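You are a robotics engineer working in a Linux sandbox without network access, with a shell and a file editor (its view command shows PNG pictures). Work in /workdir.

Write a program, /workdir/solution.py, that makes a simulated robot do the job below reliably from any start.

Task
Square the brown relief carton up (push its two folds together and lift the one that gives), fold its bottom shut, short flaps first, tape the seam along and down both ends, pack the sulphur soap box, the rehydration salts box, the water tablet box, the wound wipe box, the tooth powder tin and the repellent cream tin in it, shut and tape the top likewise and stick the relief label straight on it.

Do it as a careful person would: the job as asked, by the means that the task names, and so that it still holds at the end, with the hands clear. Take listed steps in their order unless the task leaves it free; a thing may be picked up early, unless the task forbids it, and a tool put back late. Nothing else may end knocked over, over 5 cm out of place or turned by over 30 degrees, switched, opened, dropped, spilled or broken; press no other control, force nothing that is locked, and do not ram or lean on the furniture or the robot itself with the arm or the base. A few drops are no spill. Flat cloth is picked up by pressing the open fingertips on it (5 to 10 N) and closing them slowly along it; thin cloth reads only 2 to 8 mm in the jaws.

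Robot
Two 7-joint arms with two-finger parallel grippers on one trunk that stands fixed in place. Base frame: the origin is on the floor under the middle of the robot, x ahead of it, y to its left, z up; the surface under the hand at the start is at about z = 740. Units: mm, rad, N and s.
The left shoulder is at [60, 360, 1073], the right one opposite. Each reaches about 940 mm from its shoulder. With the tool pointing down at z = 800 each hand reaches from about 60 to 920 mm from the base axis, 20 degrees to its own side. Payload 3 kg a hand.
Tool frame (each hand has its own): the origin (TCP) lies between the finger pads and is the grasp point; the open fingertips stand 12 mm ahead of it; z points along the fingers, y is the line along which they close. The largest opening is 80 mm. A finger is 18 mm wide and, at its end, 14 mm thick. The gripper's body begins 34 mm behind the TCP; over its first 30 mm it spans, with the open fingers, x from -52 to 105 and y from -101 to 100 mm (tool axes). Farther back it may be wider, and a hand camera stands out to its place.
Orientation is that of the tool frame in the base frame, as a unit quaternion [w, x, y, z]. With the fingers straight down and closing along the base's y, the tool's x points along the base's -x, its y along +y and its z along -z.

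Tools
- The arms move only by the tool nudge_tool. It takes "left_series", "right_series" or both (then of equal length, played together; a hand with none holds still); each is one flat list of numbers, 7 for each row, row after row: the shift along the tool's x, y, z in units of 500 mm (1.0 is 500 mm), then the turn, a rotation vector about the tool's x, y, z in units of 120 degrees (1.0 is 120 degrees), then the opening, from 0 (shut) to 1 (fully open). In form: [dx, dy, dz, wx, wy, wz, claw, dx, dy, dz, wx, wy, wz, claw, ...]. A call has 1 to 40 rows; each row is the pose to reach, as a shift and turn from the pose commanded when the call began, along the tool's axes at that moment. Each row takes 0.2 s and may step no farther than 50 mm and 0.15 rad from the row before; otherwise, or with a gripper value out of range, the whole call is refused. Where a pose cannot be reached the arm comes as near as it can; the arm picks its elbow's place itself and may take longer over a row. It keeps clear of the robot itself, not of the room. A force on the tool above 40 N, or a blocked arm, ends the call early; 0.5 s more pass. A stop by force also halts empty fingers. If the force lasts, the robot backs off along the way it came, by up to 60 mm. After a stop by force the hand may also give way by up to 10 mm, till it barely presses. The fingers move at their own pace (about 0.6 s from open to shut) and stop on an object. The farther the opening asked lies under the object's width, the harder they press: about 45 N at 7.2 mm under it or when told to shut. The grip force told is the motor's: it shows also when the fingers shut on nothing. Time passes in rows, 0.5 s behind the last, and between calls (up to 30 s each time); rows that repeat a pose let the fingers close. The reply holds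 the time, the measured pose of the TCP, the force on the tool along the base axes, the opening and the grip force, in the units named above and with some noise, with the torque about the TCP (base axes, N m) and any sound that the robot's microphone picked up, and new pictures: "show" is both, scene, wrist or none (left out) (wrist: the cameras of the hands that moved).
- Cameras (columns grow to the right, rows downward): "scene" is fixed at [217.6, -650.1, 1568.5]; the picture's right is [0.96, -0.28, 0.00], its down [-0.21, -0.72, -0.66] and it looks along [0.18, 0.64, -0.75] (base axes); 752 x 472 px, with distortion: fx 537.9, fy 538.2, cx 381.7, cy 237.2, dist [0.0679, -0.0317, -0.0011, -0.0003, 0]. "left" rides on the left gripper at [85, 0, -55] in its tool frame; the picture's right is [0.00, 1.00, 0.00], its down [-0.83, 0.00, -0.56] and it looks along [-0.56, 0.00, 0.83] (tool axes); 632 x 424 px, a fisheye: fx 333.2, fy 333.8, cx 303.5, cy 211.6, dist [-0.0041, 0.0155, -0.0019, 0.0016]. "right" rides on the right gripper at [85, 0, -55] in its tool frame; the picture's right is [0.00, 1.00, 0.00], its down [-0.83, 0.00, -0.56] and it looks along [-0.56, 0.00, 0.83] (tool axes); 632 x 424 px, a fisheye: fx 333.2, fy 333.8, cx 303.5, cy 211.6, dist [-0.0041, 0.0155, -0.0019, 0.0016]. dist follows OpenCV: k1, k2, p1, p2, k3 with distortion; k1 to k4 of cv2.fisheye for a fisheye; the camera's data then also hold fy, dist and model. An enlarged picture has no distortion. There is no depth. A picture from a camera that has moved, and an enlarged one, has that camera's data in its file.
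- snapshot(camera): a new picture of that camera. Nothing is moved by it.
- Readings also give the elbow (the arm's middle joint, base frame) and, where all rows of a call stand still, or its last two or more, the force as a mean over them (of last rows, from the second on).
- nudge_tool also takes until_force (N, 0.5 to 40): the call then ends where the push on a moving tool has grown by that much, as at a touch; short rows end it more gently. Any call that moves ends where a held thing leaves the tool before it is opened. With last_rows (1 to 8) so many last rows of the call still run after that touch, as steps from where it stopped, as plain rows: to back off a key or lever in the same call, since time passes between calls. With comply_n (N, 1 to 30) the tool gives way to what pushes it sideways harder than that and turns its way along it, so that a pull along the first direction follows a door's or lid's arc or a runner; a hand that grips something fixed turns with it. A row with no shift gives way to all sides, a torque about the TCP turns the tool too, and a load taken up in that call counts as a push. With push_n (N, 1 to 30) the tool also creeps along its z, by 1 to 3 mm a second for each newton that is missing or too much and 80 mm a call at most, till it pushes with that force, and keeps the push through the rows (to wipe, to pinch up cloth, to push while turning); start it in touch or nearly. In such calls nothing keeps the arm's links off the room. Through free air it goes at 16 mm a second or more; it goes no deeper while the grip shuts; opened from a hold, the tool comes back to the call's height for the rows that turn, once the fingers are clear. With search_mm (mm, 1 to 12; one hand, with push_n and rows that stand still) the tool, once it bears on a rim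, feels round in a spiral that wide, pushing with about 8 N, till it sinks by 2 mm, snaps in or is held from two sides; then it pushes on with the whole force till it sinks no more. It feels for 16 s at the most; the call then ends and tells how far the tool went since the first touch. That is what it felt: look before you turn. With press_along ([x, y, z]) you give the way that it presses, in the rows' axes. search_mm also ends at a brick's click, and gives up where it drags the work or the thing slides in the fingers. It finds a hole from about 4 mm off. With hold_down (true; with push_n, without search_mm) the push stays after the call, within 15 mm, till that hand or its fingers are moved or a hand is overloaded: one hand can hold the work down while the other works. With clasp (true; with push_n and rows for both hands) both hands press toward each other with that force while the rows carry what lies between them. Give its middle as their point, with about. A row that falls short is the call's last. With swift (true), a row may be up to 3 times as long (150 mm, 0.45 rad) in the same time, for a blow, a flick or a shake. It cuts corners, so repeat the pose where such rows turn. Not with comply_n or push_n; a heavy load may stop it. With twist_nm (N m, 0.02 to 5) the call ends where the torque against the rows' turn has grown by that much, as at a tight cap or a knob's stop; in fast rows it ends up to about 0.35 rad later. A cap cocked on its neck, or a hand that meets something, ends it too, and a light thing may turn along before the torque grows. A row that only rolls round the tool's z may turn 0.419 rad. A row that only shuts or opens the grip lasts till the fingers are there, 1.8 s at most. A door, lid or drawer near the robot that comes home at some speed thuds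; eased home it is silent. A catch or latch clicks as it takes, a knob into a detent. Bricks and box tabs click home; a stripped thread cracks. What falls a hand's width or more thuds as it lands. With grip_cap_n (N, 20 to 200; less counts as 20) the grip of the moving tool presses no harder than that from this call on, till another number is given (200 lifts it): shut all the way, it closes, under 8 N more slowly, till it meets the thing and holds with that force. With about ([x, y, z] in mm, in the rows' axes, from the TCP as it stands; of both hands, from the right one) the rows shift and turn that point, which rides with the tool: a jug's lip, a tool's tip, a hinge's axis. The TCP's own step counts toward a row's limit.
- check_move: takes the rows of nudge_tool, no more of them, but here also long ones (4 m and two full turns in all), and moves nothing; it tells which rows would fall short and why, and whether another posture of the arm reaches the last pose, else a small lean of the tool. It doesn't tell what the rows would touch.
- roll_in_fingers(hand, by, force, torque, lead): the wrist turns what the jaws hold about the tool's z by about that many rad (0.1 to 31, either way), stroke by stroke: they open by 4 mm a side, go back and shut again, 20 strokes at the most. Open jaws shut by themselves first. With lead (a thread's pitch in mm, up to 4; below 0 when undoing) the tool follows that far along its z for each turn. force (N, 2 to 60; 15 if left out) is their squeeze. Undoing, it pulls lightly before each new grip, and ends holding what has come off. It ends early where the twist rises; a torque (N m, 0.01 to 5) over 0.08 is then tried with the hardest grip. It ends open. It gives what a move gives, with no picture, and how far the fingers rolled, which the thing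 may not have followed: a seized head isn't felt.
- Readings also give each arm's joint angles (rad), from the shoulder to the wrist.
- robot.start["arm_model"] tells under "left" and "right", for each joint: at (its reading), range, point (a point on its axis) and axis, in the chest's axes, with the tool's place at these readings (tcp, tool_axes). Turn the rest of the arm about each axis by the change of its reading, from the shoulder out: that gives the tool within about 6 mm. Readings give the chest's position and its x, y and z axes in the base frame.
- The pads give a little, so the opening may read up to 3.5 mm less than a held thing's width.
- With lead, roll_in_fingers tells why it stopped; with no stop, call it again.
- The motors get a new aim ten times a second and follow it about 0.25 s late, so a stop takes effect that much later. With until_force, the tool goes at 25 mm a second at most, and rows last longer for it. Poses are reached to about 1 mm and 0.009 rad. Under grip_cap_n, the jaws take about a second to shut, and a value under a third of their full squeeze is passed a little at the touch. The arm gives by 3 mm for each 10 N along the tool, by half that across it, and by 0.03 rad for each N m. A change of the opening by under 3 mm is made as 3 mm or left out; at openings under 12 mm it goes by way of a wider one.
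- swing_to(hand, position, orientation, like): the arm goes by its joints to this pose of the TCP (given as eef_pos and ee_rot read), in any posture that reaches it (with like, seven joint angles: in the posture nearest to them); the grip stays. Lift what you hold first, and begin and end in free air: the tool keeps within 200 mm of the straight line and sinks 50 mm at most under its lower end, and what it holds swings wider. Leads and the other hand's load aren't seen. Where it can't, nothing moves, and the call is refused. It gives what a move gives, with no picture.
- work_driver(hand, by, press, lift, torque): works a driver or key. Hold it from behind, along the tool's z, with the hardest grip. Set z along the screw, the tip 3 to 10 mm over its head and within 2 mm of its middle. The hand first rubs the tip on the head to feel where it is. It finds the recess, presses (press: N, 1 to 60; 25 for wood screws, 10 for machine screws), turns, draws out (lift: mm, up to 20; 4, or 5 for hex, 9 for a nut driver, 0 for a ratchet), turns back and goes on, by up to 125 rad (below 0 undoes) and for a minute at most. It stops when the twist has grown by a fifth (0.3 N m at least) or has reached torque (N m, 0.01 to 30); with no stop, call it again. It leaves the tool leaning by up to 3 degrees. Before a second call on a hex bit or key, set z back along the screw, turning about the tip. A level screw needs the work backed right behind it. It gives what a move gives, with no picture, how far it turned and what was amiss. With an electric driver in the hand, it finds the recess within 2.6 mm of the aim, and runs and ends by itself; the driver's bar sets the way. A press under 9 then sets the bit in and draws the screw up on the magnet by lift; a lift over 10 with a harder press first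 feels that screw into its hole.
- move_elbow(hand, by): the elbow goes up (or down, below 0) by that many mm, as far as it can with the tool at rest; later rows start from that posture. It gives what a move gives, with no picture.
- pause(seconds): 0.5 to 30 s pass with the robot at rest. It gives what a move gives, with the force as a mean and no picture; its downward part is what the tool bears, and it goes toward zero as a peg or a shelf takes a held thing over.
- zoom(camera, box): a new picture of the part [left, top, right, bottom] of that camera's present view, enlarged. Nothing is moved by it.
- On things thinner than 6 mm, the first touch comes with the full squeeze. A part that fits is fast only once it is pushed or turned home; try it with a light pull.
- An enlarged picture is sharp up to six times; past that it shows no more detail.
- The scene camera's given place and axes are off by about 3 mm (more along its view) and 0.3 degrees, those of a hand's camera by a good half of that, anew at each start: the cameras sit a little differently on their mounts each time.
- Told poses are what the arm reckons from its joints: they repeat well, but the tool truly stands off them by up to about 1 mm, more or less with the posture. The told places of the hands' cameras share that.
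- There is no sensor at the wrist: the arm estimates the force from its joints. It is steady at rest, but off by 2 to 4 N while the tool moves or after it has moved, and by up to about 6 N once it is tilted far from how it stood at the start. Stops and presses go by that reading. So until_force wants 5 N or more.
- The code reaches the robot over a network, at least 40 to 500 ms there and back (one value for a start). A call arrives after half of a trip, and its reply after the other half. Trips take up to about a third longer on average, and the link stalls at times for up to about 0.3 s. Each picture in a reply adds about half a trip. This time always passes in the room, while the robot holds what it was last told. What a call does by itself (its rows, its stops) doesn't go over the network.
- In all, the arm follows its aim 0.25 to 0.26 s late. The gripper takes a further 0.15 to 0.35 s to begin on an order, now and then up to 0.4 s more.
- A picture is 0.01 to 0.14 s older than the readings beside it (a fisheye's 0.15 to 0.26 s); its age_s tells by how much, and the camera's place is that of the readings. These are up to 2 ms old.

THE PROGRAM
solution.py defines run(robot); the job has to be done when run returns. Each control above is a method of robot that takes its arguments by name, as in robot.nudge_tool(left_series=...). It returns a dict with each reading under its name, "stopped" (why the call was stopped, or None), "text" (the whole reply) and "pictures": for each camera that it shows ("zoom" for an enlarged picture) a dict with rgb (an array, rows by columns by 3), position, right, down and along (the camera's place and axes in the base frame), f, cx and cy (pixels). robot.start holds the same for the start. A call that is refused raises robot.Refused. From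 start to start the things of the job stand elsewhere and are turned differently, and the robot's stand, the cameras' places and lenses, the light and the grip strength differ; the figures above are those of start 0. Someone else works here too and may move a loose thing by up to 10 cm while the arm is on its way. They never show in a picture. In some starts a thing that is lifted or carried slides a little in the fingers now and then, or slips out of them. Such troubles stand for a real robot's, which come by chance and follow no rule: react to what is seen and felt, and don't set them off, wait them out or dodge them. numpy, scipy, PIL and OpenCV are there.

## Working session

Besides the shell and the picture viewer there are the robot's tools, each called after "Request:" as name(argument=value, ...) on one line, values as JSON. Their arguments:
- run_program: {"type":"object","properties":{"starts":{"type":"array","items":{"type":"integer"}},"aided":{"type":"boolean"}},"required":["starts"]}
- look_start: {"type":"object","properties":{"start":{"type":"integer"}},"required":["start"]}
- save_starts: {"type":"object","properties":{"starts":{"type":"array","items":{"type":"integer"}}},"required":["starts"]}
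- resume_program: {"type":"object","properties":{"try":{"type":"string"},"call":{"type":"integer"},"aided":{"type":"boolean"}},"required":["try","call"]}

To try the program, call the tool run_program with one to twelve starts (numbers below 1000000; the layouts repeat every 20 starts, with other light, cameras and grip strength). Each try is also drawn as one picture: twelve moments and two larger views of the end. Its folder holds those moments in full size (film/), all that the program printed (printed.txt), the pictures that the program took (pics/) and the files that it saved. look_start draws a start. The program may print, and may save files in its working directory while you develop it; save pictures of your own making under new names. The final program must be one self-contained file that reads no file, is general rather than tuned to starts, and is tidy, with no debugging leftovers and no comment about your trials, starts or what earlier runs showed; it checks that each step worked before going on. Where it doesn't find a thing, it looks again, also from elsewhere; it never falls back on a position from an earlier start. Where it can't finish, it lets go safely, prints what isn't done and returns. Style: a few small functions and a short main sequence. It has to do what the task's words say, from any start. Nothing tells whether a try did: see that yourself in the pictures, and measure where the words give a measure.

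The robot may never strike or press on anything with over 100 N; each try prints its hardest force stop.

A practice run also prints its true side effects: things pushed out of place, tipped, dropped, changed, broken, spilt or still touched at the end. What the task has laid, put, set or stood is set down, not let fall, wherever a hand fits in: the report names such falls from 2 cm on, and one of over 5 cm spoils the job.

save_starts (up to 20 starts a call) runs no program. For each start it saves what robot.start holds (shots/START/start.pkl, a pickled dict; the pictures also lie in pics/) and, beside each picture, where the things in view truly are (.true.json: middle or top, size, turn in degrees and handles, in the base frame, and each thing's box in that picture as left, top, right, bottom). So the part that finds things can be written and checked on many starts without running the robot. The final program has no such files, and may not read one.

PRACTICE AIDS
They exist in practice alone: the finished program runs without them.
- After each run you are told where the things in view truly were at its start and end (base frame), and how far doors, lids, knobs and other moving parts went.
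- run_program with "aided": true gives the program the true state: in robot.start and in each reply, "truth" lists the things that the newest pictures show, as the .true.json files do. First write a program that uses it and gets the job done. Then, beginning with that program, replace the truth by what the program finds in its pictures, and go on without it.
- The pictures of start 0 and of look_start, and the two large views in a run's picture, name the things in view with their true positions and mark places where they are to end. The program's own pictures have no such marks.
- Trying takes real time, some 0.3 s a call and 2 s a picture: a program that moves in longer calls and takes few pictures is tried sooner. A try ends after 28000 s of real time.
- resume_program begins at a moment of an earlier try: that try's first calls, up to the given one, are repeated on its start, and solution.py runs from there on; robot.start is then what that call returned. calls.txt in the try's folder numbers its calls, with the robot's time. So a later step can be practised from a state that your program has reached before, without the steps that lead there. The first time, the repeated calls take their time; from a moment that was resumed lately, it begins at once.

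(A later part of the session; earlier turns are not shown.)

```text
truly, parts that move: brown relief carton left top flap turns from 90 (shut) to 0 (open) degrees: 0 at the start, 0 to 99.6 on the way, 89.9 at the end; brown relief carton front top flap turns from 90 (shut) to 0 (open) degrees: 0 at the start, -99 to 90.7 on the way, 90.1 at the end; brown relief carton left wall turns from 90 (shut) to 0 (open) degrees: 2 at the start, 2 to 134.1 on the way, 89.5 at the end; brown relief carton back top flap turns from 90 (shut) to 0 (open) degrees: 0 at the start, -99.3 to 90.2 on the way, 89.9 at the end; brown relief carton back wall turns from 90 (shut) to 0 (open) degrees: 178 at the start, 45.9 to 178 on the way, 90.5 at the end; brown relief carton back bottom flap turns from 90 (shut) to 0 (open) degrees: 0 at the start, 0 to 90.2 on the way, 90 at the end; brown relief carton left bottom flap turns from 90 (shut) to 0 (open) degrees: 0 at the start, 0 to 146.8 on the way, 89.8 at the end; brown relief carton front bottom flap turns from 90 (shut) to 0 (open) degrees: 0 at the start, -0.2 to 90.3 on the way, 90 at the end

start 1016: the program ran to its end; ended at 1089 s after 417 calls; force stops 0; side effects: none; picture: runs/174_start1016/film.png
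truly, at the start (base frame, mm): brown relief carton middle [644.0, -76.0, 742.0], turned -95.0 degrees; sulphur soap box middle [534.0, 99.0, 754.0], turned -11.0 degrees; brown relief carton inside top [604.0, -72.0, 838.0], turned -95.0 degrees; rehydration salts box middle [445.0, 315.0, 756.0], turned 152.0 degrees; water tablet box middle [413.0, 216.0, 752.0], turned -117.0 degrees; wound wipe box middle [596.0, 334.0, 755.0], turned -139.0 degrees; tooth powder tin middle [714.0, 231.0, 757.0], turned -91.0 degrees; repellent cream tin middle [731.0, 310.0, 754.0], turned -135.0 degrees; relief label middle [666.0, 116.0, 815.0], turned -90.0 degrees; brown relief carton left wall middle [645.0, -61.0, 749.0], turned to 2.0 degrees (shut 90.0, open 0.0); brown relief carton left bottom flap middle [555.0, -53.0, 749.0], turned to 0.0 degrees (shut 90.0, open 0.0); brown relief carton front bottom flap middle [550.0, -67.0, 742.0], turned to 0.0 degrees (shut 90.0, open 0.0); brown relief carton left top flap middle [734.0, -69.0, 749.0], turned to 0.0 degrees (shut 90.0, open 0.0); brown relief carton front top flap middle [737.0, -85.0, 742.0], turned to 0.0 degrees (shut 90.0, open 0.0); brown relief carton back wall middle [626.0, -265.0, 752.0], turned to 178.0 degrees (shut 90.0, open 0.0); brown relief carton back bottom flap middle [532.0, -256.0, 752.0], turned to 0.0 degrees (shut 90.0, open 0.0)
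truly, at the end (base frame, mm): brown relief carton middle [540.0, -108.0, 787.0], turned -23.0 degrees; relief label middle [524.0, -156.0, 835.0], turned -113.0 degrees; brown relief carton back top flap middle [480.0, -241.0, 833.0], turned to 89.9 degrees (shut 90.0, open 0.0); brown relief carton left top flap middle [442.0, -172.0, 829.0], turned to 89.9 degrees (shut 90.0, open 0.0); brown relief carton front top flap middle [521.0, -152.0, 833.0], turned to 90.2 degrees (shut 90.0, open 0.0); brown relief carton right top flap middle [560.0, -221.0, 829.0], turned to 89.9 degrees (shut 90.0, open 0.0)
truly, parts that move: brown relief carton left wall turns from 90 (shut) to 0 (open) degrees: 2 at the start, 2 to 135 on the way, 90.8 at the end; brown relief carton left bottom flap turns from 90 (shut) to 0 (open) degrees: 0 at the start, 0 to 146.7 on the way, 89.8 at the end; brown relief carton front bottom flap turns from 90 (shut) to 0 (open) degrees: 0 at the start, -0.1 to 90.3 on the way, 90 at the end; brown relief carton left top flap turns from 90 (shut) to 0 (open) degrees: 0 at the start, 0 to 99.8 on the way, 89.9 at the end; brown relief carton front top flap turns from 90 (shut) to 0 (open) degrees: 0 at the start, -100.1 to 90.6 on the way, 90.2 at the end; brown relief carton back wall turns from 90 (shut) to 0 (open) degrees: 178 at the start, 45 to 178 on the way, 89.2 at the end; brown relief carton back bottom flap turns from 90 (shut) to 0 (open) degrees: 0 at the start, 0 to 90.3 on the way, 90 at the end; brown relief carton right bottom flap turns from 90 (shut) to 0 (open) degrees: -0 at the start, -0 to 146.5 on the way, 89.8 at the end

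start 1017: the program ran to its end; ended at 1090 s after 442 calls; force stops 0; side effects: none; picture: runs/174_start1017/film.png
truly, at the start (base frame, mm): brown relief carton middle [387.0, -175.0, 742.0], turned -90.0 degrees; sulphur soap box middle [297.0, 211.0, 754.0], turned -5.0 degrees; brown relief carton inside top [347.0, -175.0, 838.0], turned -90.0 degrees; rehydration salts box middle [501.0, 220.0, 756.0], turned -17.0 degrees; water tablet box middle [307.0, 50.0, 752.0], turned -115.0 degrees; wound wipe box middle [411.0, 142.0, 755.0], turned 71.0 degrees; tooth powder tin middle [292.0, 140.0, 757.0], turned -169.0 degrees; repellent cream tin middle [548.0, 134.0, 754.0], turned -90.0 degrees; relief label middle [516.0, 16.0, 815.0], turned -90.0 degrees; brown relief carton left top flap middle [477.0, -160.0, 749.0], turned to 0.0 degrees (shut 90.0, open 0.0); brown relief carton front top flap middle [481.0, -175.0, 742.0], turned to 0.0 degrees (shut 90.0, open 0.0); carton leaflet middle [757.0, -280.0, 873.0], turned -90.0 degrees; label feeder middle [544.0, 16.0, 777.0], turned -90.0 degrees; brown relief carton left wall middle [387.0, -160.0, 749.0], turned to 2.0 degrees (shut 90.0, open 0.0); brown relief carton back top flap middle [480.0, -365.0, 752.0], turned to 0.0 degrees (shut 90.0, open 0.0); brown relief carton right top flap middle [476.0, -380.0, 745.0], turned to -0.0 degrees (shut 90.0, open 0.0)
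truly, at the end (base frame, mm): brown relief carton middle [487.0, -188.0, 787.0], turned -25.0 degrees; relief label middle [473.0, -238.0, 835.0], turned -116.0 degrees; brown relief carton left top flap middle [387.0, -250.0, 829.0], turned to 89.9 degrees (shut 90.0, open 0.0); brown relief carton back top flap middle [424.0, -320.0, 833.0], turned to 90.0 degrees (shut 90.0, open 0.0); brown relief carton front top flap middle [467.0, -232.0, 833.0], turned to 90.2 degrees (shut 90.0, open 0.0); brown relief carton right top flap middle [504.0, -302.0, 829.0], turned to 89.9 degrees (shut 90.0, open 0.0)
truly, parts that move: brown relief carton left top flap turns from 90 (shut) to 0 (open) degrees: 0 at the start, 0 to 101.3 on the way, 89.9 at the end; brown relief carton front top flap turns from 90 (shut) to 0 (open) degrees: 0 at the start, -99.4 to 90.7 on the way, 90.2 at the end; brown relief carton left wall turns from 90 (shut) to 0 (open) degrees: 2 at the start, 2 to 135 on the way, 90.6 at the end; brown relief carton back top flap turns from 90 (shut) to 0 (open) degrees: 0 at the start, -99.6 to 90.3 on the way, 90 at the end; brown relief carton right top flap turns from 90 (shut) to 0 (open) degrees: -0 at the start, -0 to 102.3 on the way, 89.9 at the end; brown relief carton back wall turns from 90 (shut) to 0 (open) degrees: 178 at the start, 45 to 178 on the way, 89.4 at the end; brown relief carton right wall turns from 90 (shut) to 0 (open) degrees: 2 at the start, 2 to 135 on the way, 90.6 at the end; brown relief carton back bottom flap turns from 90 (shut) to 0 (open) degrees: 0 at the start, 0 to 90.3 on the way, 90 at the end

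start 1018: the program ran to its end; ended at 1047 s after 435 calls; force stops 0; side effects: none; picture: runs/174_start1018/film.png
truly, at the start (base frame, mm): brown relief carton middle [528.0, -201.0, 742.0], turned -65.0 degrees; sulphur soap box middle [488.0, 115.0, 754.0], turned 52.0 degrees; brown relief carton inside top [492.0, -217.0, 838.0], turned -65.0 degrees; rehydration salts box middle [755.0, 233.0, 756.0], turned 175.0 degrees; water tablet box middle [507.0, 254.0, 752.0], turned 73.0 degrees; wound wipe box middle [603.0, 31.0, 755.0], turned -162.0 degrees; tooth powder tin middle [610.0, 198.0, 757.0], turned -156.0 degrees; repellent cream tin middle [790.0, 125.0, 754.0], turned 9.0 degrees; relief label middle [716.0, 16.0, 815.0], turned -90.0 degrees; brown relief carton back bottom flap middle [521.0, -412.0, 752.0], turned to 0.0 degrees (shut 90.0, open 0.0); brown relief carton back wall middle [606.0, -373.0, 752.0], turned to 178.0 degrees (shut 90.0, open 0.0); brown relief carton right bottom flap middle [531.0, -424.0, 745.0], turned to -0.0 degrees (shut 90.0, open 0.0); brown relief carton left bottom flap middle [439.0, -224.0, 749.0], turned to 0.0 degrees (shut 90.0, open 0.0); brown relief carton right wall middle [613.0, -387.0, 745.0], turned to 2.0 degrees (shut 90.0, open 0.0); brown relief carton front bottom flap middle [442.0, -240.0, 742.0], turned to 0.0 degrees (shut 90.0, open 0.0); brown relief carton left wall middle [521.0, -187.0, 749.0], turned to 2.0 degrees (shut 90.0, open 0.0)
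truly, at the end (base frame, mm): brown relief carton middle [576.0, -129.0, 787.0], turned -23.0 degrees; relief label middle [559.0, -178.0, 835.0], turned -112.0 degrees; brown relief carton back top flap middle [521.0, -264.0, 833.0], turned to 89.9 degrees (shut 90.0, open 0.0); brown relief carton left top flap middle [481.0, -194.0, 829.0], turned to 89.9 degrees (shut 90.0, open 0.0); brown relief carton front top flap middle [557.0, -173.0, 833.0], turned to 90.2 degrees (shut 90.0, open 0.0); brown relief carton right top flap middle [598.0, -243.0, 829.0], turned to 89.9 degrees (shut 90.0, open 0.0)
truly, parts that move: brown relief carton back bottom flap turns from 90 (shut) to 0 (open) degrees: 0 at the start, 0 to 90.3 on the way, 90 at the end; brown relief carton back wall turns from 90 (shut) to 0 (open) degrees: 178 at the start, 46.4 to 178 on the way, 90.5 at the end; brown relief carton right bottom flap turns from 90 (shut) to 0 (open) degrees: -0 at the start, -0 to 146.4 on the way, 89.8 at the end; brown relief carton left bottom flap turns from 90 (shut) to 0 (open) degrees: 0 at the start, 0 to 146.9 on the way, 89.8 at the end; brown relief carton right wall turns from 90 (shut) to 0 (open) degrees: 2 at the start, 2 to 133.6 on the way, 89.5 at the end; brown relief carton front bottom flap turns from 90 (shut) to 0 (open) degrees: 0 at the start, -0.2 to 90.3 on the way, 90 at the end; brown relief carton left wall turns from 90 (shut) to 0 (open) degrees: 2 at the start, 2 to 133.6 on the way, 89.5 at the end; brown relief carton right top flap turns from 90 (shut) to 0 (open) degrees: -0 at the start, -0 to 101.5 on the way, 89.9 at the end

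start 1019: the program ran to its end; ended at 1103 s after 425 calls; force stops 0; side effects: none; picture: runs/174_start1019/film.png
truly, at the start (base frame, mm): brown relief carton middle [601.0, -200.0, 742.0], turned -100.0 degrees; sulphur soap box middle [514.0, -3.0, 754.0], turned -74.0 degrees; brown relief carton inside top [562.0, -193.0, 838.0], turned -100.0 degrees; rehydration salts box middle [614.0, -23.0, 756.0], turned -97.0 degrees; water tablet box middle [674.0, 210.0, 752.0], turned 104.0 degrees; wound wipe box middle [609.0, 98.0, 755.0], turned -24.0 degrees; tooth powder tin middle [481.0, 86.0, 757.0], turned -2.0 degrees; repellent cream tin middle [803.0, 138.0, 754.0], turned 15.0 degrees; relief label middle [744.0, 12.0, 815.0], turned -100.0 degrees; brown relief carton back bottom flap middle [474.0, -370.0, 752.0], turned to 0.0 degrees (shut 90.0, open 0.0); brown relief carton back wall middle [566.0, -387.0, 752.0], turned to 178.0 degrees (shut 90.0, open 0.0); brown relief carton left bottom flap middle [515.0, -169.0, 749.0], turned to 0.0 degrees (shut 90.0, open 0.0); brown relief carton front bottom flap middle [508.0, -183.0, 742.0], turned to 0.0 degrees (shut 90.0, open 0.0); brown relief carton left wall middle [603.0, -185.0, 749.0], turned to 2.0 degrees (shut 90.0, open 0.0); brown relief carton back top flap middle [659.0, -404.0, 752.0], turned to 0.0 degrees (shut 90.0, open 0.0); brown relief carton left top flap middle [692.0, -201.0, 749.0], turned to 0.0 degrees (shut 90.0, open 0.0)
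truly, at the end (base frame, mm): brown relief carton middle [580.0, -122.0, 787.0], turned -24.0 degrees; relief label middle [565.0, -170.0, 835.0], turned -114.0 degrees; brown relief carton back top flap middle [519.0, -254.0, 833.0], turned to 89.9 degrees (shut 90.0, open 0.0); brown relief carton left top flap middle [481.0, -184.0, 829.0], turned to 89.9 degrees (shut 90.0, open 0.0); brown relief carton front top flap middle [560.0, -166.0, 833.0], turned to 90.1 degrees (shut 90.0, open 0.0); brown relief carton right top flap middle [598.0, -235.0, 829.0], turned to 89.9 degrees (shut 90.0, open 0.0)
truly, parts that move: brown relief carton back bottom flap turns from 90 (shut) to 0 (open) degrees: 0 at the start, 0 to 90.2 on the way, 90 at the end; brown relief carton back wall turns from 90 (shut) to 0 (open) degrees: 178 at the start, 45 to 178 on the way, 89.4 at the end; brown relief carton left bottom flap turns from 90 (shut) to 0 (open) degrees: 0 at the start, 0 to 147 on the way, 89.8 at the end; brown relief carton front bottom flap turns from 90 (shut) to 0 (open) degrees: 0 at the start, -0.3 to 90.3 on the way, 90 at the end; brown relief carton left wall turns from 90 (shut) to 0 (open) degrees: 2 at the start, 2 to 135 on the way, 90.6 at the end; brown relief carton back top flap turns from 90 (shut) to 0 (open) degrees: 0 at the start, -97.5 to 90.2 on the way, 89.9 at the end; brown relief carton left top flap turns from 90 (shut) to 0 (open) degrees: 0 at the start, 0 to 100.8 on the way, 89.9 at the end; brown relief carton front top flap turns from 90 (shut) to 0 (open) degrees: 0 at the start, -99.6 to 90.7 on the way, 90.1 at the end

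start 1020: the program ran to its end; ended at 1090 s after 412 calls; force stops 0; side effects: none; picture: runs/174_start1020/film.png
truly, at the start (base frame, mm): brown relief carton middle [465.0, -46.0, 742.0], turned -77.0 degrees; sulphur soap box middle [277.0, 136.0, 754.0], turned 154.0 degrees; brown relief carton inside top [426.0, -54.0, 838.0], turned -77.0 degrees; rehydration salts box middle [439.0, 288.0, 756.0], turned -159.0 degrees; water tablet box middle [438.0, 141.0, 752.0], turned 58.0 degrees; wound wipe box middle [310.0, 265.0, 755.0], turned 160.0 degrees; tooth powder tin middle [489.0, 393.0, 757.0], turned 120.0 degrees; repellent cream tin middle [588.0, 337.0, 754.0], turned -146.0 degrees; relief label middle [541.0, 164.0, 815.0], turned -101.0 degrees; brown relief carton left bottom flap middle [373.0, -51.0, 749.0], turned to 0.0 degrees (shut 90.0, open 0.0); brown relief carton left wall middle [461.0, -31.0, 749.0], turned to 2.0 degrees (shut 90.0, open 0.0); brown relief carton front bottom flap middle [373.0, -67.0, 742.0], turned to 0.0 degrees (shut 90.0, open 0.0); brown relief carton left top flap middle [549.0, -11.0, 749.0], turned to 0.0 degrees (shut 90.0, open 0.0); label feeder middle [568.0, 159.0, 777.0], turned -101.0 degrees; brown relief carton front top flap middle [556.0, -25.0, 742.0], turned to 0.0 degrees (shut 90.0, open 0.0); brown relief carton back bottom flap middle [415.0, -252.0, 752.0], turned to 0.0 degrees (shut 90.0, open 0.0)
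truly, at the end (base frame, mm): brown relief carton middle [537.0, -107.0, 787.0], turned -23.0 degrees; relief label middle [522.0, -157.0, 835.0], turned -113.0 degrees; brown relief carton back top flap middle [478.0, -240.0, 833.0], turned to 89.9 degrees (shut 90.0, open 0.0); brown relief carton left top flap middle [439.0, -172.0, 829.0], turned to 89.9 degrees (shut 90.0, open 0.0); brown relief carton front top flap middle [519.0, -151.0, 833.0], turned to 90.2 degrees (shut 90.0, open 0.0); brown relief carton right top flap middle [558.0, -220.0, 829.0], turned to 89.9 degrees (shut 90.0, open 0.0)
truly, parts that move: brown relief carton left bottom flap turns from 90 (shut) to 0 (open) degrees: 0 at the start, 0 to 146.9 on the way, 89.8 at the end; brown relief carton left wall turns from 90 (shut) to 0 (open) degrees: 2 at the start, 2 to 135 on the way, 90.8 at the end; brown relief carton front bottom flap turns from 90 (shut) to 0 (open) degrees: 0 at the start, -0.2 to 90.3 on the way, 90 at the end; brown relief carton left top flap turns from 90 (shut) to 0 (open) degrees: 0 at the start, 0 to 104 on the way, 89.9 at the end; brown relief carton front top flap turns from 90 (shut) to 0 (open) degrees: 0 at the start, -99.8 to 90.8 on the way, 90.2 at the end; brown relief carton back bottom flap turns from 90 (shut) to 0 (open) degrees: 0 at the start, 0 to 90.3 on the way, 90 at the end; brown relief carton back wall turns from 90 (shut) to 0 (open) degrees: 178 at the start, 45 to 178 on the way, 89.2 at the end; brown relief carton back top flap turns from 90 (shut) to 0 (open) degrees: 0 at the start, -99.8 to 90.3 on the way, 89.9 at the end

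start 1021: the program ran to its end; ended at 1159 s after 422 calls; force stops 0; side effects: none; picture: runs/174_start1021/film.png
truly, at the start (base frame, mm): brown relief carton middle [435.0, -172.0, 742.0], turned -69.0 degrees; sulphur soap box middle [281.0, 138.0, 754.0], turned 87.0 degrees; brown relief carton inside top [398.0, -186.0, 838.0], turned -69.0 degrees; rehydration salts box middle [449.0, 249.0, 756.0], turned 94.0 degrees; water tablet box middle [356.0, 186.0, 752.0], turned -82.0 degrees; wound wipe box middle [327.0, 39.0, 755.0], turned -167.0 degrees; tooth powder tin middle [361.0, 314.0, 757.0], turned -125.0 degrees; repellent cream tin middle [643.0, 242.0, 754.0], turned 112.0 degrees; relief label middle [453.0, 59.0, 815.0], turned -82.0 degrees; brown relief carton left wall middle [430.0, -158.0, 749.0], turned to 2.0 degrees (shut 90.0, open 0.0); brown relief carton back wall middle [505.0, -349.0, 752.0], turned to 178.0 degrees (shut 90.0, open 0.0); label feeder middle [481.0, 63.0, 777.0], turned -82.0 degrees; brown relief carton left top flap middle [513.0, -125.0, 749.0], turned to 0.0 degrees (shut 90.0, open 0.0); brown relief carton back top flap middle [592.0, -314.0, 752.0], turned to 0.0 degrees (shut 90.0, open 0.0); brown relief carton front top flap middle [522.0, -138.0, 742.0], turned to 0.0 degrees (shut 90.0, open 0.0); brown relief carton left bottom flap middle [346.0, -191.0, 749.0], turned to 0.0 degrees (shut 90.0, open 0.0)
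truly, at the end (base frame, mm): brown relief carton middle [502.0, -160.0, 787.0], turned -24.0 degrees; relief label middle [491.0, -208.0, 835.0], turned -114.0 degrees; brown relief carton back top flap middle [446.0, -295.0, 833.0], turned to 89.9 degrees (shut 90.0, open 0.0); brown relief carton left top flap middle [406.0, -223.0, 829.0], turned to 89.9 degrees (shut 90.0, open 0.0); brown relief carton front top flap middle [482.0, -204.0, 833.0], turned to 90.2 degrees (shut 90.0, open 0.0); brown relief carton right top flap middle [522.0, -276.0, 829.0], turned to 89.9 degrees (shut 90.0, open 0.0)
truly, parts that move: brown relief carton left wall turns from 90 (shut) to 0 (open) degrees: 2 at the start, 2 to 135 on the way, 89 at the end; brown relief carton back wall turns from 90 (shut) to 0 (open) degrees: 178 at the start, 45 to 178 on the way, 91 at the end; brown relief carton left top flap turns from 90 (shut) to 0 (open) degrees: 0 at the start, 0 to 105.5 on the way, 89.9 at the end; brown relief carton back top flap turns from 90 (shut) to 0 (open) degrees: 0 at the start, -99.7 to 90.2 on the way, 89.9 at the end; brown relief carton front top flap turns from 90 (shut) to 0 (open) degrees: 0 at the start, -99 to 90.8 on the way, 90.2 at the end; brown relief carton left bottom flap turns from 90 (shut) to 0 (open) degrees: 0 at the start, 0 to 146.2 on the way, 89.8 at the end; brown relief carton back bottom flap turns from 90 (shut) to 0 (open) degrees: 0 at the start, 0 to 90.2 on the way, 90 at the end; brown relief carton right bottom flap turns from 90 (shut) to 0 (open) degrees: -0 at the start, -0 to 146 on the way, 89.8 at the end

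start 1022: the program ran to its end; ended at 1444 s after 610 calls; force stops 1, the hardest at 40 N; side effects: none; picture: runs/174_start1022/film.png
truly, at the start (base frame, mm): brown relief carton middle [474.0, -235.0, 742.0], turned -77.0 degrees; sulphur soap box middle [457.0, 142.0, 754.0], turned 134.0 degrees; brown relief carton inside top [435.0, -243.0, 838.0], turned -77.0 degrees; rehydration salts box middle [481.0, 11.0, 756.0], turned -164.0 degrees; water tablet box middle [581.0, 120.0, 752.0], turned 178.0 degrees; wound wipe box middle [442.0, -72.0, 755.0], turned -174.0 degrees; tooth powder tin middle [666.0, 91.0, 757.0], turned -93.0 degrees; repellent cream tin middle [728.0, 169.0, 754.0], turned -162.0 degrees; relief label middle [655.0, -25.0, 815.0], turned -92.0 degrees; label feeder middle [683.0, -25.0, 777.0], turned -92.0 degrees; brown relief carton back top flap middle [607.0, -399.0, 752.0], turned to 0.0 degrees (shut 90.0, open 0.0); brown relief carton back wall middle [516.0, -420.0, 752.0], turned to 178.0 degrees (shut 90.0, open 0.0); brown relief carton back bottom flap middle [424.0, -440.0, 752.0], turned to 0.0 degrees (shut 90.0, open 0.0); brown relief carton left top flap middle [558.0, -200.0, 749.0], turned to 0.0 degrees (shut 90.0, open 0.0); brown relief carton front top flap middle [565.0, -214.0, 742.0], turned to 0.0 degrees (shut 90.0, open 0.0); brown relief carton left wall middle [471.0, -220.0, 749.0], turned to 2.0 degrees (shut 90.0, open 0.0)
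truly, at the end (base frame, mm): brown relief carton middle [539.0, -157.0, 787.0], turned -25.0 degrees; relief label middle [594.0, 18.0, 780.0], turned -38.0 degrees; brown relief carton front top flap middle [519.0, -201.0, 833.0], turned to 90.2 degrees (shut 90.0, open 0.0); brown relief carton left top flap middle [440.0, -218.0, 829.0], turned to 89.9 degrees (shut 90.0, open 0.0); brown relief carton right top flap middle [556.0, -271.0, 829.0], turned to 89.9 degrees (shut 90.0, open 0.0); brown relief carton back top flap middle [477.0, -289.0, 833.0], turned to 90.0 degrees (shut 90.0, open 0.0); brown relief carton left wall middle [396.0, -198.0, 787.0], turned to 90.3 degrees (shut 90.0, open 0.0); label feeder middle [683.0, -26.0, 777.0], turned -92.0 degrees; brown relief carton right wall middle [599.0, -292.0, 787.0], turned to 90.3 degrees (shut 90.0, open 0.0); brown relief carton back wall middle [457.0, -332.0, 787.0], turned to 89.7 degrees (shut 90.0, open 0.0)
truly, parts that move: brown relief carton back top flap turns from 90 (shut) to 0 (open) degrees: 0 at the start, -99.4 to 90.3 on the way, 90 at the end; brown relief carton back wall turns from 90 (shut) to 0 (open) degrees: 178 at the start, 45 to 178 on the way, 89.7 at the end; brown relief carton back bottom flap turns from 90 (shut) to 0 (open) degrees: 0 at the start, 0 to 90.3 on the way, 90 at the end; brown relief carton left top flap turns from 90 (shut) to 0 (open) degrees: 0 at the start, 0 to 99.9 on the way, 89.9 at the end; brown relief carton front top flap turns from 90 (shut) to 0 (open) degrees: 0 at the start, -98.7 to 90.7 on the way, 90.2 at the end; brown relief carton left wall turns from 90 (shut) to 0 (open) degrees: 2 at the start, 2 to 135 on the way, 90.3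 at the end; brown relief carton front bottom flap turns from 90 (shut) to 0 (open) degrees: 0 at the start, -0.1 to 90.3 on the way, 90 at the end; brown relief carton left bottom flap turns from 90 (shut) to 0 (open) degrees: 0 at the start, 0 to 146.9 on the way, 89.8 at the end
Trying again: stopped in row 1 (left hand): the force on the tool passed its limit at 40 N (the readings are from after the stop); the commanded pose is now the measured one
Trying again: the label is not straight on the carton
Trying again: a thing was nowhere to be seen
Trying again: a thing was nowhere to be seen
Trying again: a thing was nowhere to be seen
Trying again: a thing was nowhere to be seen
Trying again: a thing was nowhere to be seen
Stopped: a thing was nowhere to be seen. Not done: stick the label on.

start 1023: the program ran to its end; ended at 1145 s after 459 calls; force stops 0; side effects: none; picture: runs/174_start1023/film.png
truly, at the start (base frame, mm): brown relief carton middle [403.0, -85.0, 742.0], turned -90.0 degrees; sulphur soap box middle [290.0, 134.0, 754.0], turned 53.0 degrees; brown relief carton inside top [363.0, -85.0, 838.0], turned -90.0 degrees; rehydration salts box middle [424.0, 316.0, 756.0], turned 82.0 degrees; water tablet box middle [286.0, 251.0, 752.0], turned -121.0 degrees; wound wipe box middle [397.0, 193.0, 755.0], turned 33.0 degrees; tooth powder tin middle [543.0, 265.0, 757.0], turned -21.0 degrees; repellent cream tin middle [629.0, 251.0, 754.0], turned -128.0 degrees; relief label middle [516.0, 116.0, 815.0], turned -90.0 degrees; carton leaflet middle [757.0, -180.0, 873.0], turned -90.0 degrees; brown relief carton left top flap middle [493.0, -70.0, 749.0], turned to 0.0 degrees (shut 90.0, open 0.0); brown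 relief carton front top flap middle [497.0, -85.0, 742.0], turned to 0.0 degrees (shut 90.0, open 0.0); brown relief carton back top flap middle [497.0, -275.0, 752.0], turned to 0.0 degrees (shut 90.0, open 0.0); label feeder middle [544.0, 116.0, 777.0], turned -90.0 degrees; brown relief carton left wall middle [403.0, -70.0, 749.0], turned to 2.0 degrees (shut 90.0, open 0.0); brown relief carton back wall middle [403.0, -275.0, 752.0], turned to 178.0 degrees (shut 90.0, open 0.0)
truly, at the end (base frame, mm): brown relief carton middle [501.0, -157.0, 787.0], turned -23.0 degrees; relief label middle [486.0, -206.0, 835.0], turned -113.0 degrees; brown relief carton left top flap middle [404.0, -221.0, 829.0], turned to 89.9 degrees (shut 90.0, open 0.0); brown relief carton back top flap middle [444.0, -290.0, 833.0], turned to 89.9 degrees (shut 90.0, open 0.0); brown relief carton front top flap middle [482.0, -201.0, 833.0], turned to 90.2 degrees (shut 90.0, open 0.0); brown relief carton right top flap middle [521.0, -270.0, 829.0], turned to 89.9 degrees (shut 90.0, open 0.0)
truly, parts that move: brown relief carton left top flap turns from 90 (shut) to 0 (open) degrees: 0 at the start, 0 to 103.3 on the way, 89.9 at the end; brown relief carton front top flap turns from 90 (shut) to 0 (open) degrees: 0 at the start, -99.3 to 90.8 on the way, 90.2 at the end; brown relief carton back top flap turns from 90 (shut) to 0 (open) degrees: 0 at the start, -99 to 90.2 on the way, 89.9 at the end; brown relief carton left wall turns from 90 (shut) to 0 (open) degrees: 2 at the start, 2 to 134.3 on the way, 90.1 at the end; brown relief carton back wall turns from 90 (shut) to 0 (open) degrees: 178 at the start, 45.7 to 178 on the way, 89.9 at the end; brown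 relief carton back bottom flap turns from 90 (shut) to 0 (open) degrees: 0 at the start, 0 to 90.2 on the way, 90 at the end; brown relief carton right wall turns from 90 (shut) to 0 (open) degrees: 2 at the start, 2 to 91.1 on the way, 90.1 at the end; brown relief carton right top flap turns from 90 (shut) to 0 (open) degrees: -0 at the start, -0 to 102 on the way, 89.9 at the end
```

```bash
cd /workdir; cp solution.py final_174.py; ls runs/174_start1022; cat runs/174_start1022/printed.txt; tail -60 runs/174_start1022/calls.txt | cut -c1-200
```

```text
calls.txt
film
film.png
pics
printed.txt
solution.py
Trying again: stopped in row 1 (left hand): the force on the tool passed its limit at 40 N (the readings are from after the stop); the commanded pose is now the measured one
Trying again: the label is not straight on the carton
Trying again: a thing was nowhere to be seen
Trying again: a thing was nowhere to be seen
Trying again: a thing was nowhere to be seen
Trying again: a thing was nowhere to be seen
Trying again: a thing was nowhere to be seen
Stopped: a thing was nowhere to be seen. Not done: stick the label on.
551 1348.1 s nudge_tool
552 1350.6 s swing_to
553 1351.7 s nudge_tool
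554 1352.7 s nudge_tool
555 1354.0 s nudge_tool
556 1357.9 s swing_to
557 1358.9 s nudge_tool
558 1359.9 s nudge_tool
559 1361.2 s nudge_tool
560 1362.2 s nudge_tool
561 1363.2 s nudge_tool
562 1366.2 s swing_to
563 1367.4 s nudge_tool
564 1368.4 s nudge_tool
565 1371.3 s swing_to
566 1372.4 s nudge_tool
567 1376.6 s nudge_tool
568 1377.7 s nudge_tool
569 1380.1 s swing_to
570 1381.2 s nudge_tool
571 1382.2 s nudge_tool
572 1383.8 s nudge_tool
573 1385.4 s swing_to
574 1386.4 s nudge_tool
575 1387.5 s nudge_tool
576 1388.8 s nudge_tool
577 1391.3 s swing_to
578 1392.3 s nudge_tool
579 1393.4 s nudge_tool
580 1394.6 s nudge_tool
581 1398.5 s swing_to
582 1399.5 s nudge_tool
583 1400.6 s nudge_tool
584 1401.8 s nudge_tool
585 1402.9 s nudge_tool
586 1403.9 s nudge_tool
587 1406.8 s swing_to
588 1407.9 s nudge_tool
589 1408.9 s nudge_tool
590 1412.0 s swing_to
591 1413.1 s nudge_tool
592 1417.3 s nudge_tool
593 1418.3 s nudge_tool
594 1420.7 s swing_to
595 1421.7 s nudge_tool
596 1422.8 s nudge_tool
597 1424.3 s nudge_tool
598 1426.1 s swing_to
599 1427.1 s nudge_tool
600 1428.1 s nudge_tool
601 1429.5 s nudge_tool
602 1432.0 s swing_to
603 1433.0 s nudge_tool
604 1434.1 s nudge_tool
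605 1435.3 s nudge_tool
606 1439.2 s swing_to
607 1440.3 s nudge_tool
608 1441.4 s nudge_tool
609 1442.6 s nudge_tool
610 1443.7 s nudge_tool
```

```bash
cd /workdir; cat p/g_label.py; cat p/h_main.py
```

```text
# ---------------------------------------------------------------- labelling

TOP = RIM + 2.5


def pinch(label, x, z, pitch, opening=None):
    """Left hand pose at the label's near end, one finger above it and one below."""
    return label.tips((x, 0, z), rot(Y, pitch - 90) @ down(-90), opening)


def turn_shut_carton(arms, bench):
    """A fingertip on each long wall turns the carton to the heading at which the left arm can label it."""
    def pushers(turn, gap, z):
        b = box.moved(turn=turn)
        return {h: b.tips((20 + s * 55, s * (WIDE + 9 + gap), z), rot(X, -s * 10) @ down(-s * 90), 0) for h, s in HANDS}

    box = bench.box
    by = SEAM - 55 - box.yaw
    arms.both([pushers(0, 25, 220), pushers(0, 12, 68)])
    bench.box = box.moved(turn=by / 2)
    arms.both([pushers(turn, 0, 68) for turn in np.linspace(0, by, 15)], step=10)
    arms.both([pushers(by, 12, 68), pushers(by, 25, 220)], slack=80)
    find_box(arms, bench, (90, 90, 90, 90), box.moved(turn=by))
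    check(alike(bench.box, box.moved(turn=by), 50, 12), "the carton did not turn")


def take_label(arms, label):
    label = search(arms, "left", label, find_label)
    arms.swing("left", pinch(label, -90, 220, 40), [.3, .3, .6, 2.4, -2, .8, .8])
    arms.go(left=[pinch(label, -80, 150, 40, 44), pinch(label, -60, 84, 40)])
    arms.go(left=pinch(label, -38, 84, 40), step=8)
    arms.go(left=pinch(label, -38, 90, 40, 20), step=8)
    arms.open("left", 12)
    arms.grip("left")
    arms.go(left=[pinch(label, -35, 105, 40), pinch(label, -25, 135, 40), pinch(label, -25, 190, 40)], step=6)
    white = share(arms.look("left")[0], "white", block(label, (-10, 40), (-25, 25), (75,)))
    check(white < 0.4, "the label stayed on its feeder")


def lay_label(arms, label):
    """Lays the label's far end down, holds it there and lets the rest follow."""
    R = rot(Y, 28) @ down(180)
    arms.go(left=pinch(label, -6, TOP + 130, 42), right=label.tips((60, -300, 280), down(180), 50))
    arms.go(left=pinch(label, -6, TOP + 85, 42))
    arms.go(left=[pinch(label, x, TOP + z, 42) for x, z in ((-6, 72), (-20, 52), (-31, 28))], step=4)
    arms.go(right=[label.tips((70, -60, TOP + 130), R), label.tips((40, 0, TOP + 30), R)])
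    arms.go(right=label.tips((38, 0, TOP + 8), R), step=8)
    arms.hold_down("right", 8)
    arms.open("left", 20)
    arms.go(left=pinch(label, -60, TOP + 42, 42), step=3)
    arms.go(left=[pinch(label, -110, TOP + 110, 42), pinch(label.moved(0, 200), -60, TOP + 200, 42)], slack=80)
    for x in (40, 15, -15, -42):
        arms.go(right=[arms.shifted("right", 15 * Z), label.tips((x, 0, TOP + 15), down(180), 44),
                       label.tips((x, 0, TOP + 3), down(180))], step=15)
        arms.press("right", 10)


def stick_label(arms, bench):
    goal = bench.box.moved(0, 46)
    take_label(arms, bench.label)
    lay_label(arms, goal)
    found = fit(carton_views(arms, bench.box), "white", label_shape(TOP), [(*goal.o[:2], goal.yaw)], (10, 10, 6))
    check(found.match > 0.7 and alike(found.place, goal, 25, 6), "the label is not straight on the carton")


# ---------------------------------------------------------------- the job

STEPS = (("make room for the carton", make_room),
         ("lay the tape gun ready", park_gun),
         ("square the carton up", square_up),
         ("stand it bottom up", stand_bottom_up),
         ("fold the bottom's short flaps", tuck_short_flaps),
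         ("turn it for taping", steer),
         ("fold the bottom's long flaps", fold_long_flaps),
         ("tape the bottom", tape_shut),
         ("lay the tape gun aside", park_gun),
         ("turn the carton upright", turn_upright),
         ("turn it for packing", steer),
         ("open its top", splay_long_flaps),
         ("pack the goods", pack),
         ("fold the top", fold_top),
         ("tape the top", tape_shut),
         ("put the tape gun back", return_gun),
         ("turn the carton for labelling", turn_shut_carton),
         ("stick the label on", stick_label))


def withdraw(arms):
    """Sets down what is still held and takes both hands up."""
    arms.sync()
    for hand in list(arms.held):
        with suppress(Trouble):
            arms.go(**{hand: arms.shifted(hand, Z * (TABLE + TIP - arms.aim[hand][0][2]))}, step=5, until_force=6)
        arms.open(hand, min(80, arms.width(hand) + 20))
    for hand in SIDE:
        with suppress(Trouble):
            arms.go(**{hand: arms.raised(hand, 350)}, step=20, slack=ANY)


def start_afresh(arms, bench):
    withdraw(arms)
    for hand in "right", "left":
        rest(arms, hand)
    if bench.box:
        find_box(arms, bench, bench.flaps)


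def attempt(arms, bench, step, tries=8):
    """Does a step; after trouble it withdraws, looks at the carton anew and tries again."""
    for done in range(tries):
        try:
            if done:
                start_afresh(arms, bench)
            return step(arms, bench)
        except Trouble as trouble:
            if done == tries - 1:
                raise
            print("Trying again:", trouble)
            RETRY(trouble)


def run(robot):
    arms, todo = Arms(robot), list(STEPS)
    try:
        bench = Bench(arms)
        while todo:
            attempt(arms, bench, todo[0][1])
            del todo[0]
    except Exception as trouble:
        withdraw(arms)
        print(f"Stopped: {trouble}. Not done: {', '.join(name for name, _ in todo)}.")
```

View /workdir/runs/174_start1022/film.png

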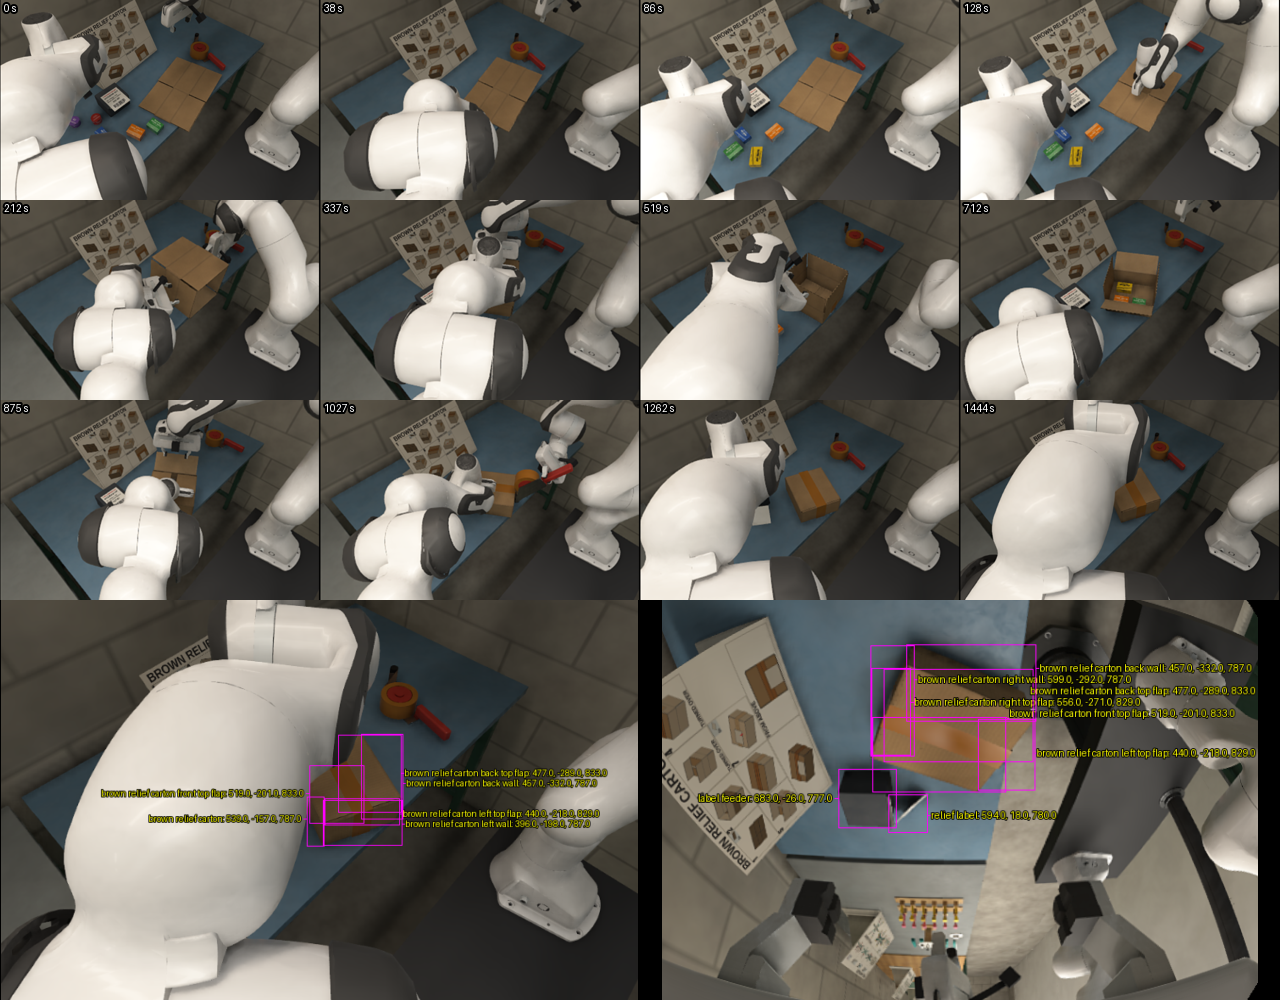

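```bash
cd /workdir; sed -n 425,520p runs/174_start1022/calls.txt | paste - - - - | cut -c1-200; ls runs/174_start1022/pics | tail -150 | grep png | paste - - - - - -; ls runs/174_start1022/film
```

```text
425 1123.3 s swing_to	426 1124.4 s nudge_tool	427 1125.4 s nudge_tool	428 1127.0 s nudge_tool
429 1128.6 s swing_to	430 1129.8 s nudge_tool	431 1130.9 s nudge_tool	432 1134.9 s swing_to
433 1136.7 s nudge_tool	434 1138.1 s nudge_tool	435 1139.7 s nudge_tool	436 1142.1 s nudge_tool
437 1144.0 s nudge_tool	438 1148.6 s nudge_tool	439 1149.7 s nudge_tool	440 1152.8 s nudge_tool
441 1154.0 s nudge_tool	442 1158.4 s nudge_tool	443 1161.4 s nudge_tool	444 1162.8 s nudge_tool
445 1165.3 s nudge_tool	446 1167.3 s nudge_tool	447 1170.4 s nudge_tool	448 1173.1 s nudge_tool
449 1175.3 s nudge_tool	450 1177.8 s nudge_tool	451 1179.4 s nudge_tool	452 1181.8 s nudge_tool
453 1183.6 s nudge_tool	454 1186.0 s nudge_tool	455 1187.7 s nudge_tool	456 1190.2 s nudge_tool
457 1194.6 s nudge_tool	458 1195.7 s nudge_tool	459 1197.1 s nudge_tool	460 1198.1 s nudge_tool
461 1199.2 s nudge_tool	462 1202.1 s swing_to	463 1203.1 s nudge_tool	464 1204.2 s nudge_tool
465 1206.3 s swing_to	466 1207.4 s nudge_tool	467 1211.8 s nudge_tool	468 1212.8 s nudge_tool
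469 1215.2 s swing_to	470 1216.2 s nudge_tool	471 1217.2 s nudge_tool	472 1218.9 s nudge_tool
473 1220.6 s swing_to	474 1221.6 s nudge_tool	475 1222.7 s nudge_tool	476 1224.1 s nudge_tool
477 1226.6 s swing_to	478 1227.6 s nudge_tool	479 1228.6 s nudge_tool	480 1230.0 s nudge_tool
481 1233.9 s swing_to	482 1234.9 s nudge_tool	483 1236.0 s nudge_tool	484 1237.3 s nudge_tool
485 1238.4 s nudge_tool	486 1239.4 s nudge_tool	487 1242.5 s swing_to	488 1243.5 s nudge_tool
489 1244.6 s nudge_tool	490 1247.7 s swing_to	491 1248.8 s nudge_tool	492 1253.0 s nudge_tool
493 1254.0 s nudge_tool	494 1256.3 s swing_to	495 1257.3 s nudge_tool	496 1258.3 s nudge_tool
497 1260.0 s nudge_tool	498 1261.8 s swing_to	499 1262.9 s nudge_tool	500 1263.9 s nudge_tool
501 1265.2 s nudge_tool	502 1267.7 s swing_to	503 1268.7 s nudge_tool	504 1269.8 s nudge_tool
505 1271.1 s nudge_tool	506 1275.0 s swing_to	507 1276.0 s nudge_tool	508 1277.0 s nudge_tool
509 1278.2 s nudge_tool	510 1279.2 s nudge_tool	511 1280.4 s nudge_tool	512 1283.3 s swing_to
513 1284.4 s nudge_tool	514 1285.4 s nudge_tool	515 1288.6 s swing_to	516 1289.6 s nudge_tool
517 1294.6 s nudge_tool	518 1296.3 s nudge_tool	519 1298.6 s swing_to	520 1299.7 s nudge_tool
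210_right.png	214_right.png	229_left.png	229_right.png	237_left.png	237_right.png
245_left.png	245_right.png	252_left.png	263_left.png	267_left.png	278_left.png
282_left.png	292_left.png	297_left.png	310_left.png	321_left.png	325_left.png
336_left.png	340_left.png	354_left.png	364_left.png	366_left.png	366_right.png
384_left.png	384_right.png	395_right.png	397_right.png	401_right.png	405_right.png
409_right.png	413_right.png	416_right.png	447_left.png	447_right.png	451_right.png
458_left.png	458_right.png	462_left.png	481_left.png	481_right.png	485_left.png
494_left.png	513_left.png	513_right.png	527_left.png	527_right.png	531_left.png
535_left.png	539_left.png	552_left.png	552_right.png	557_left.png	561_left.png
565_left.png	578_left.png	578_right.png	582_left.png	586_left.png	590_left.png
604_left.png	604_right.png	608_left.png	612_left.png	616_left.png	629_left.png
629_right.png	633_left.png	637_left.png	641_left.png	655_left.png	655_right.png
659_left.png	663_left.png	667_left.png			
00_0s.png
01_38s.png
02_86s.png
03_128s.png
04_212s.png
05_337s.png
06_519s.png
07_712s.png
08_875s.png
09_1027s.png
10_1262s.png
11_1444s.png
```

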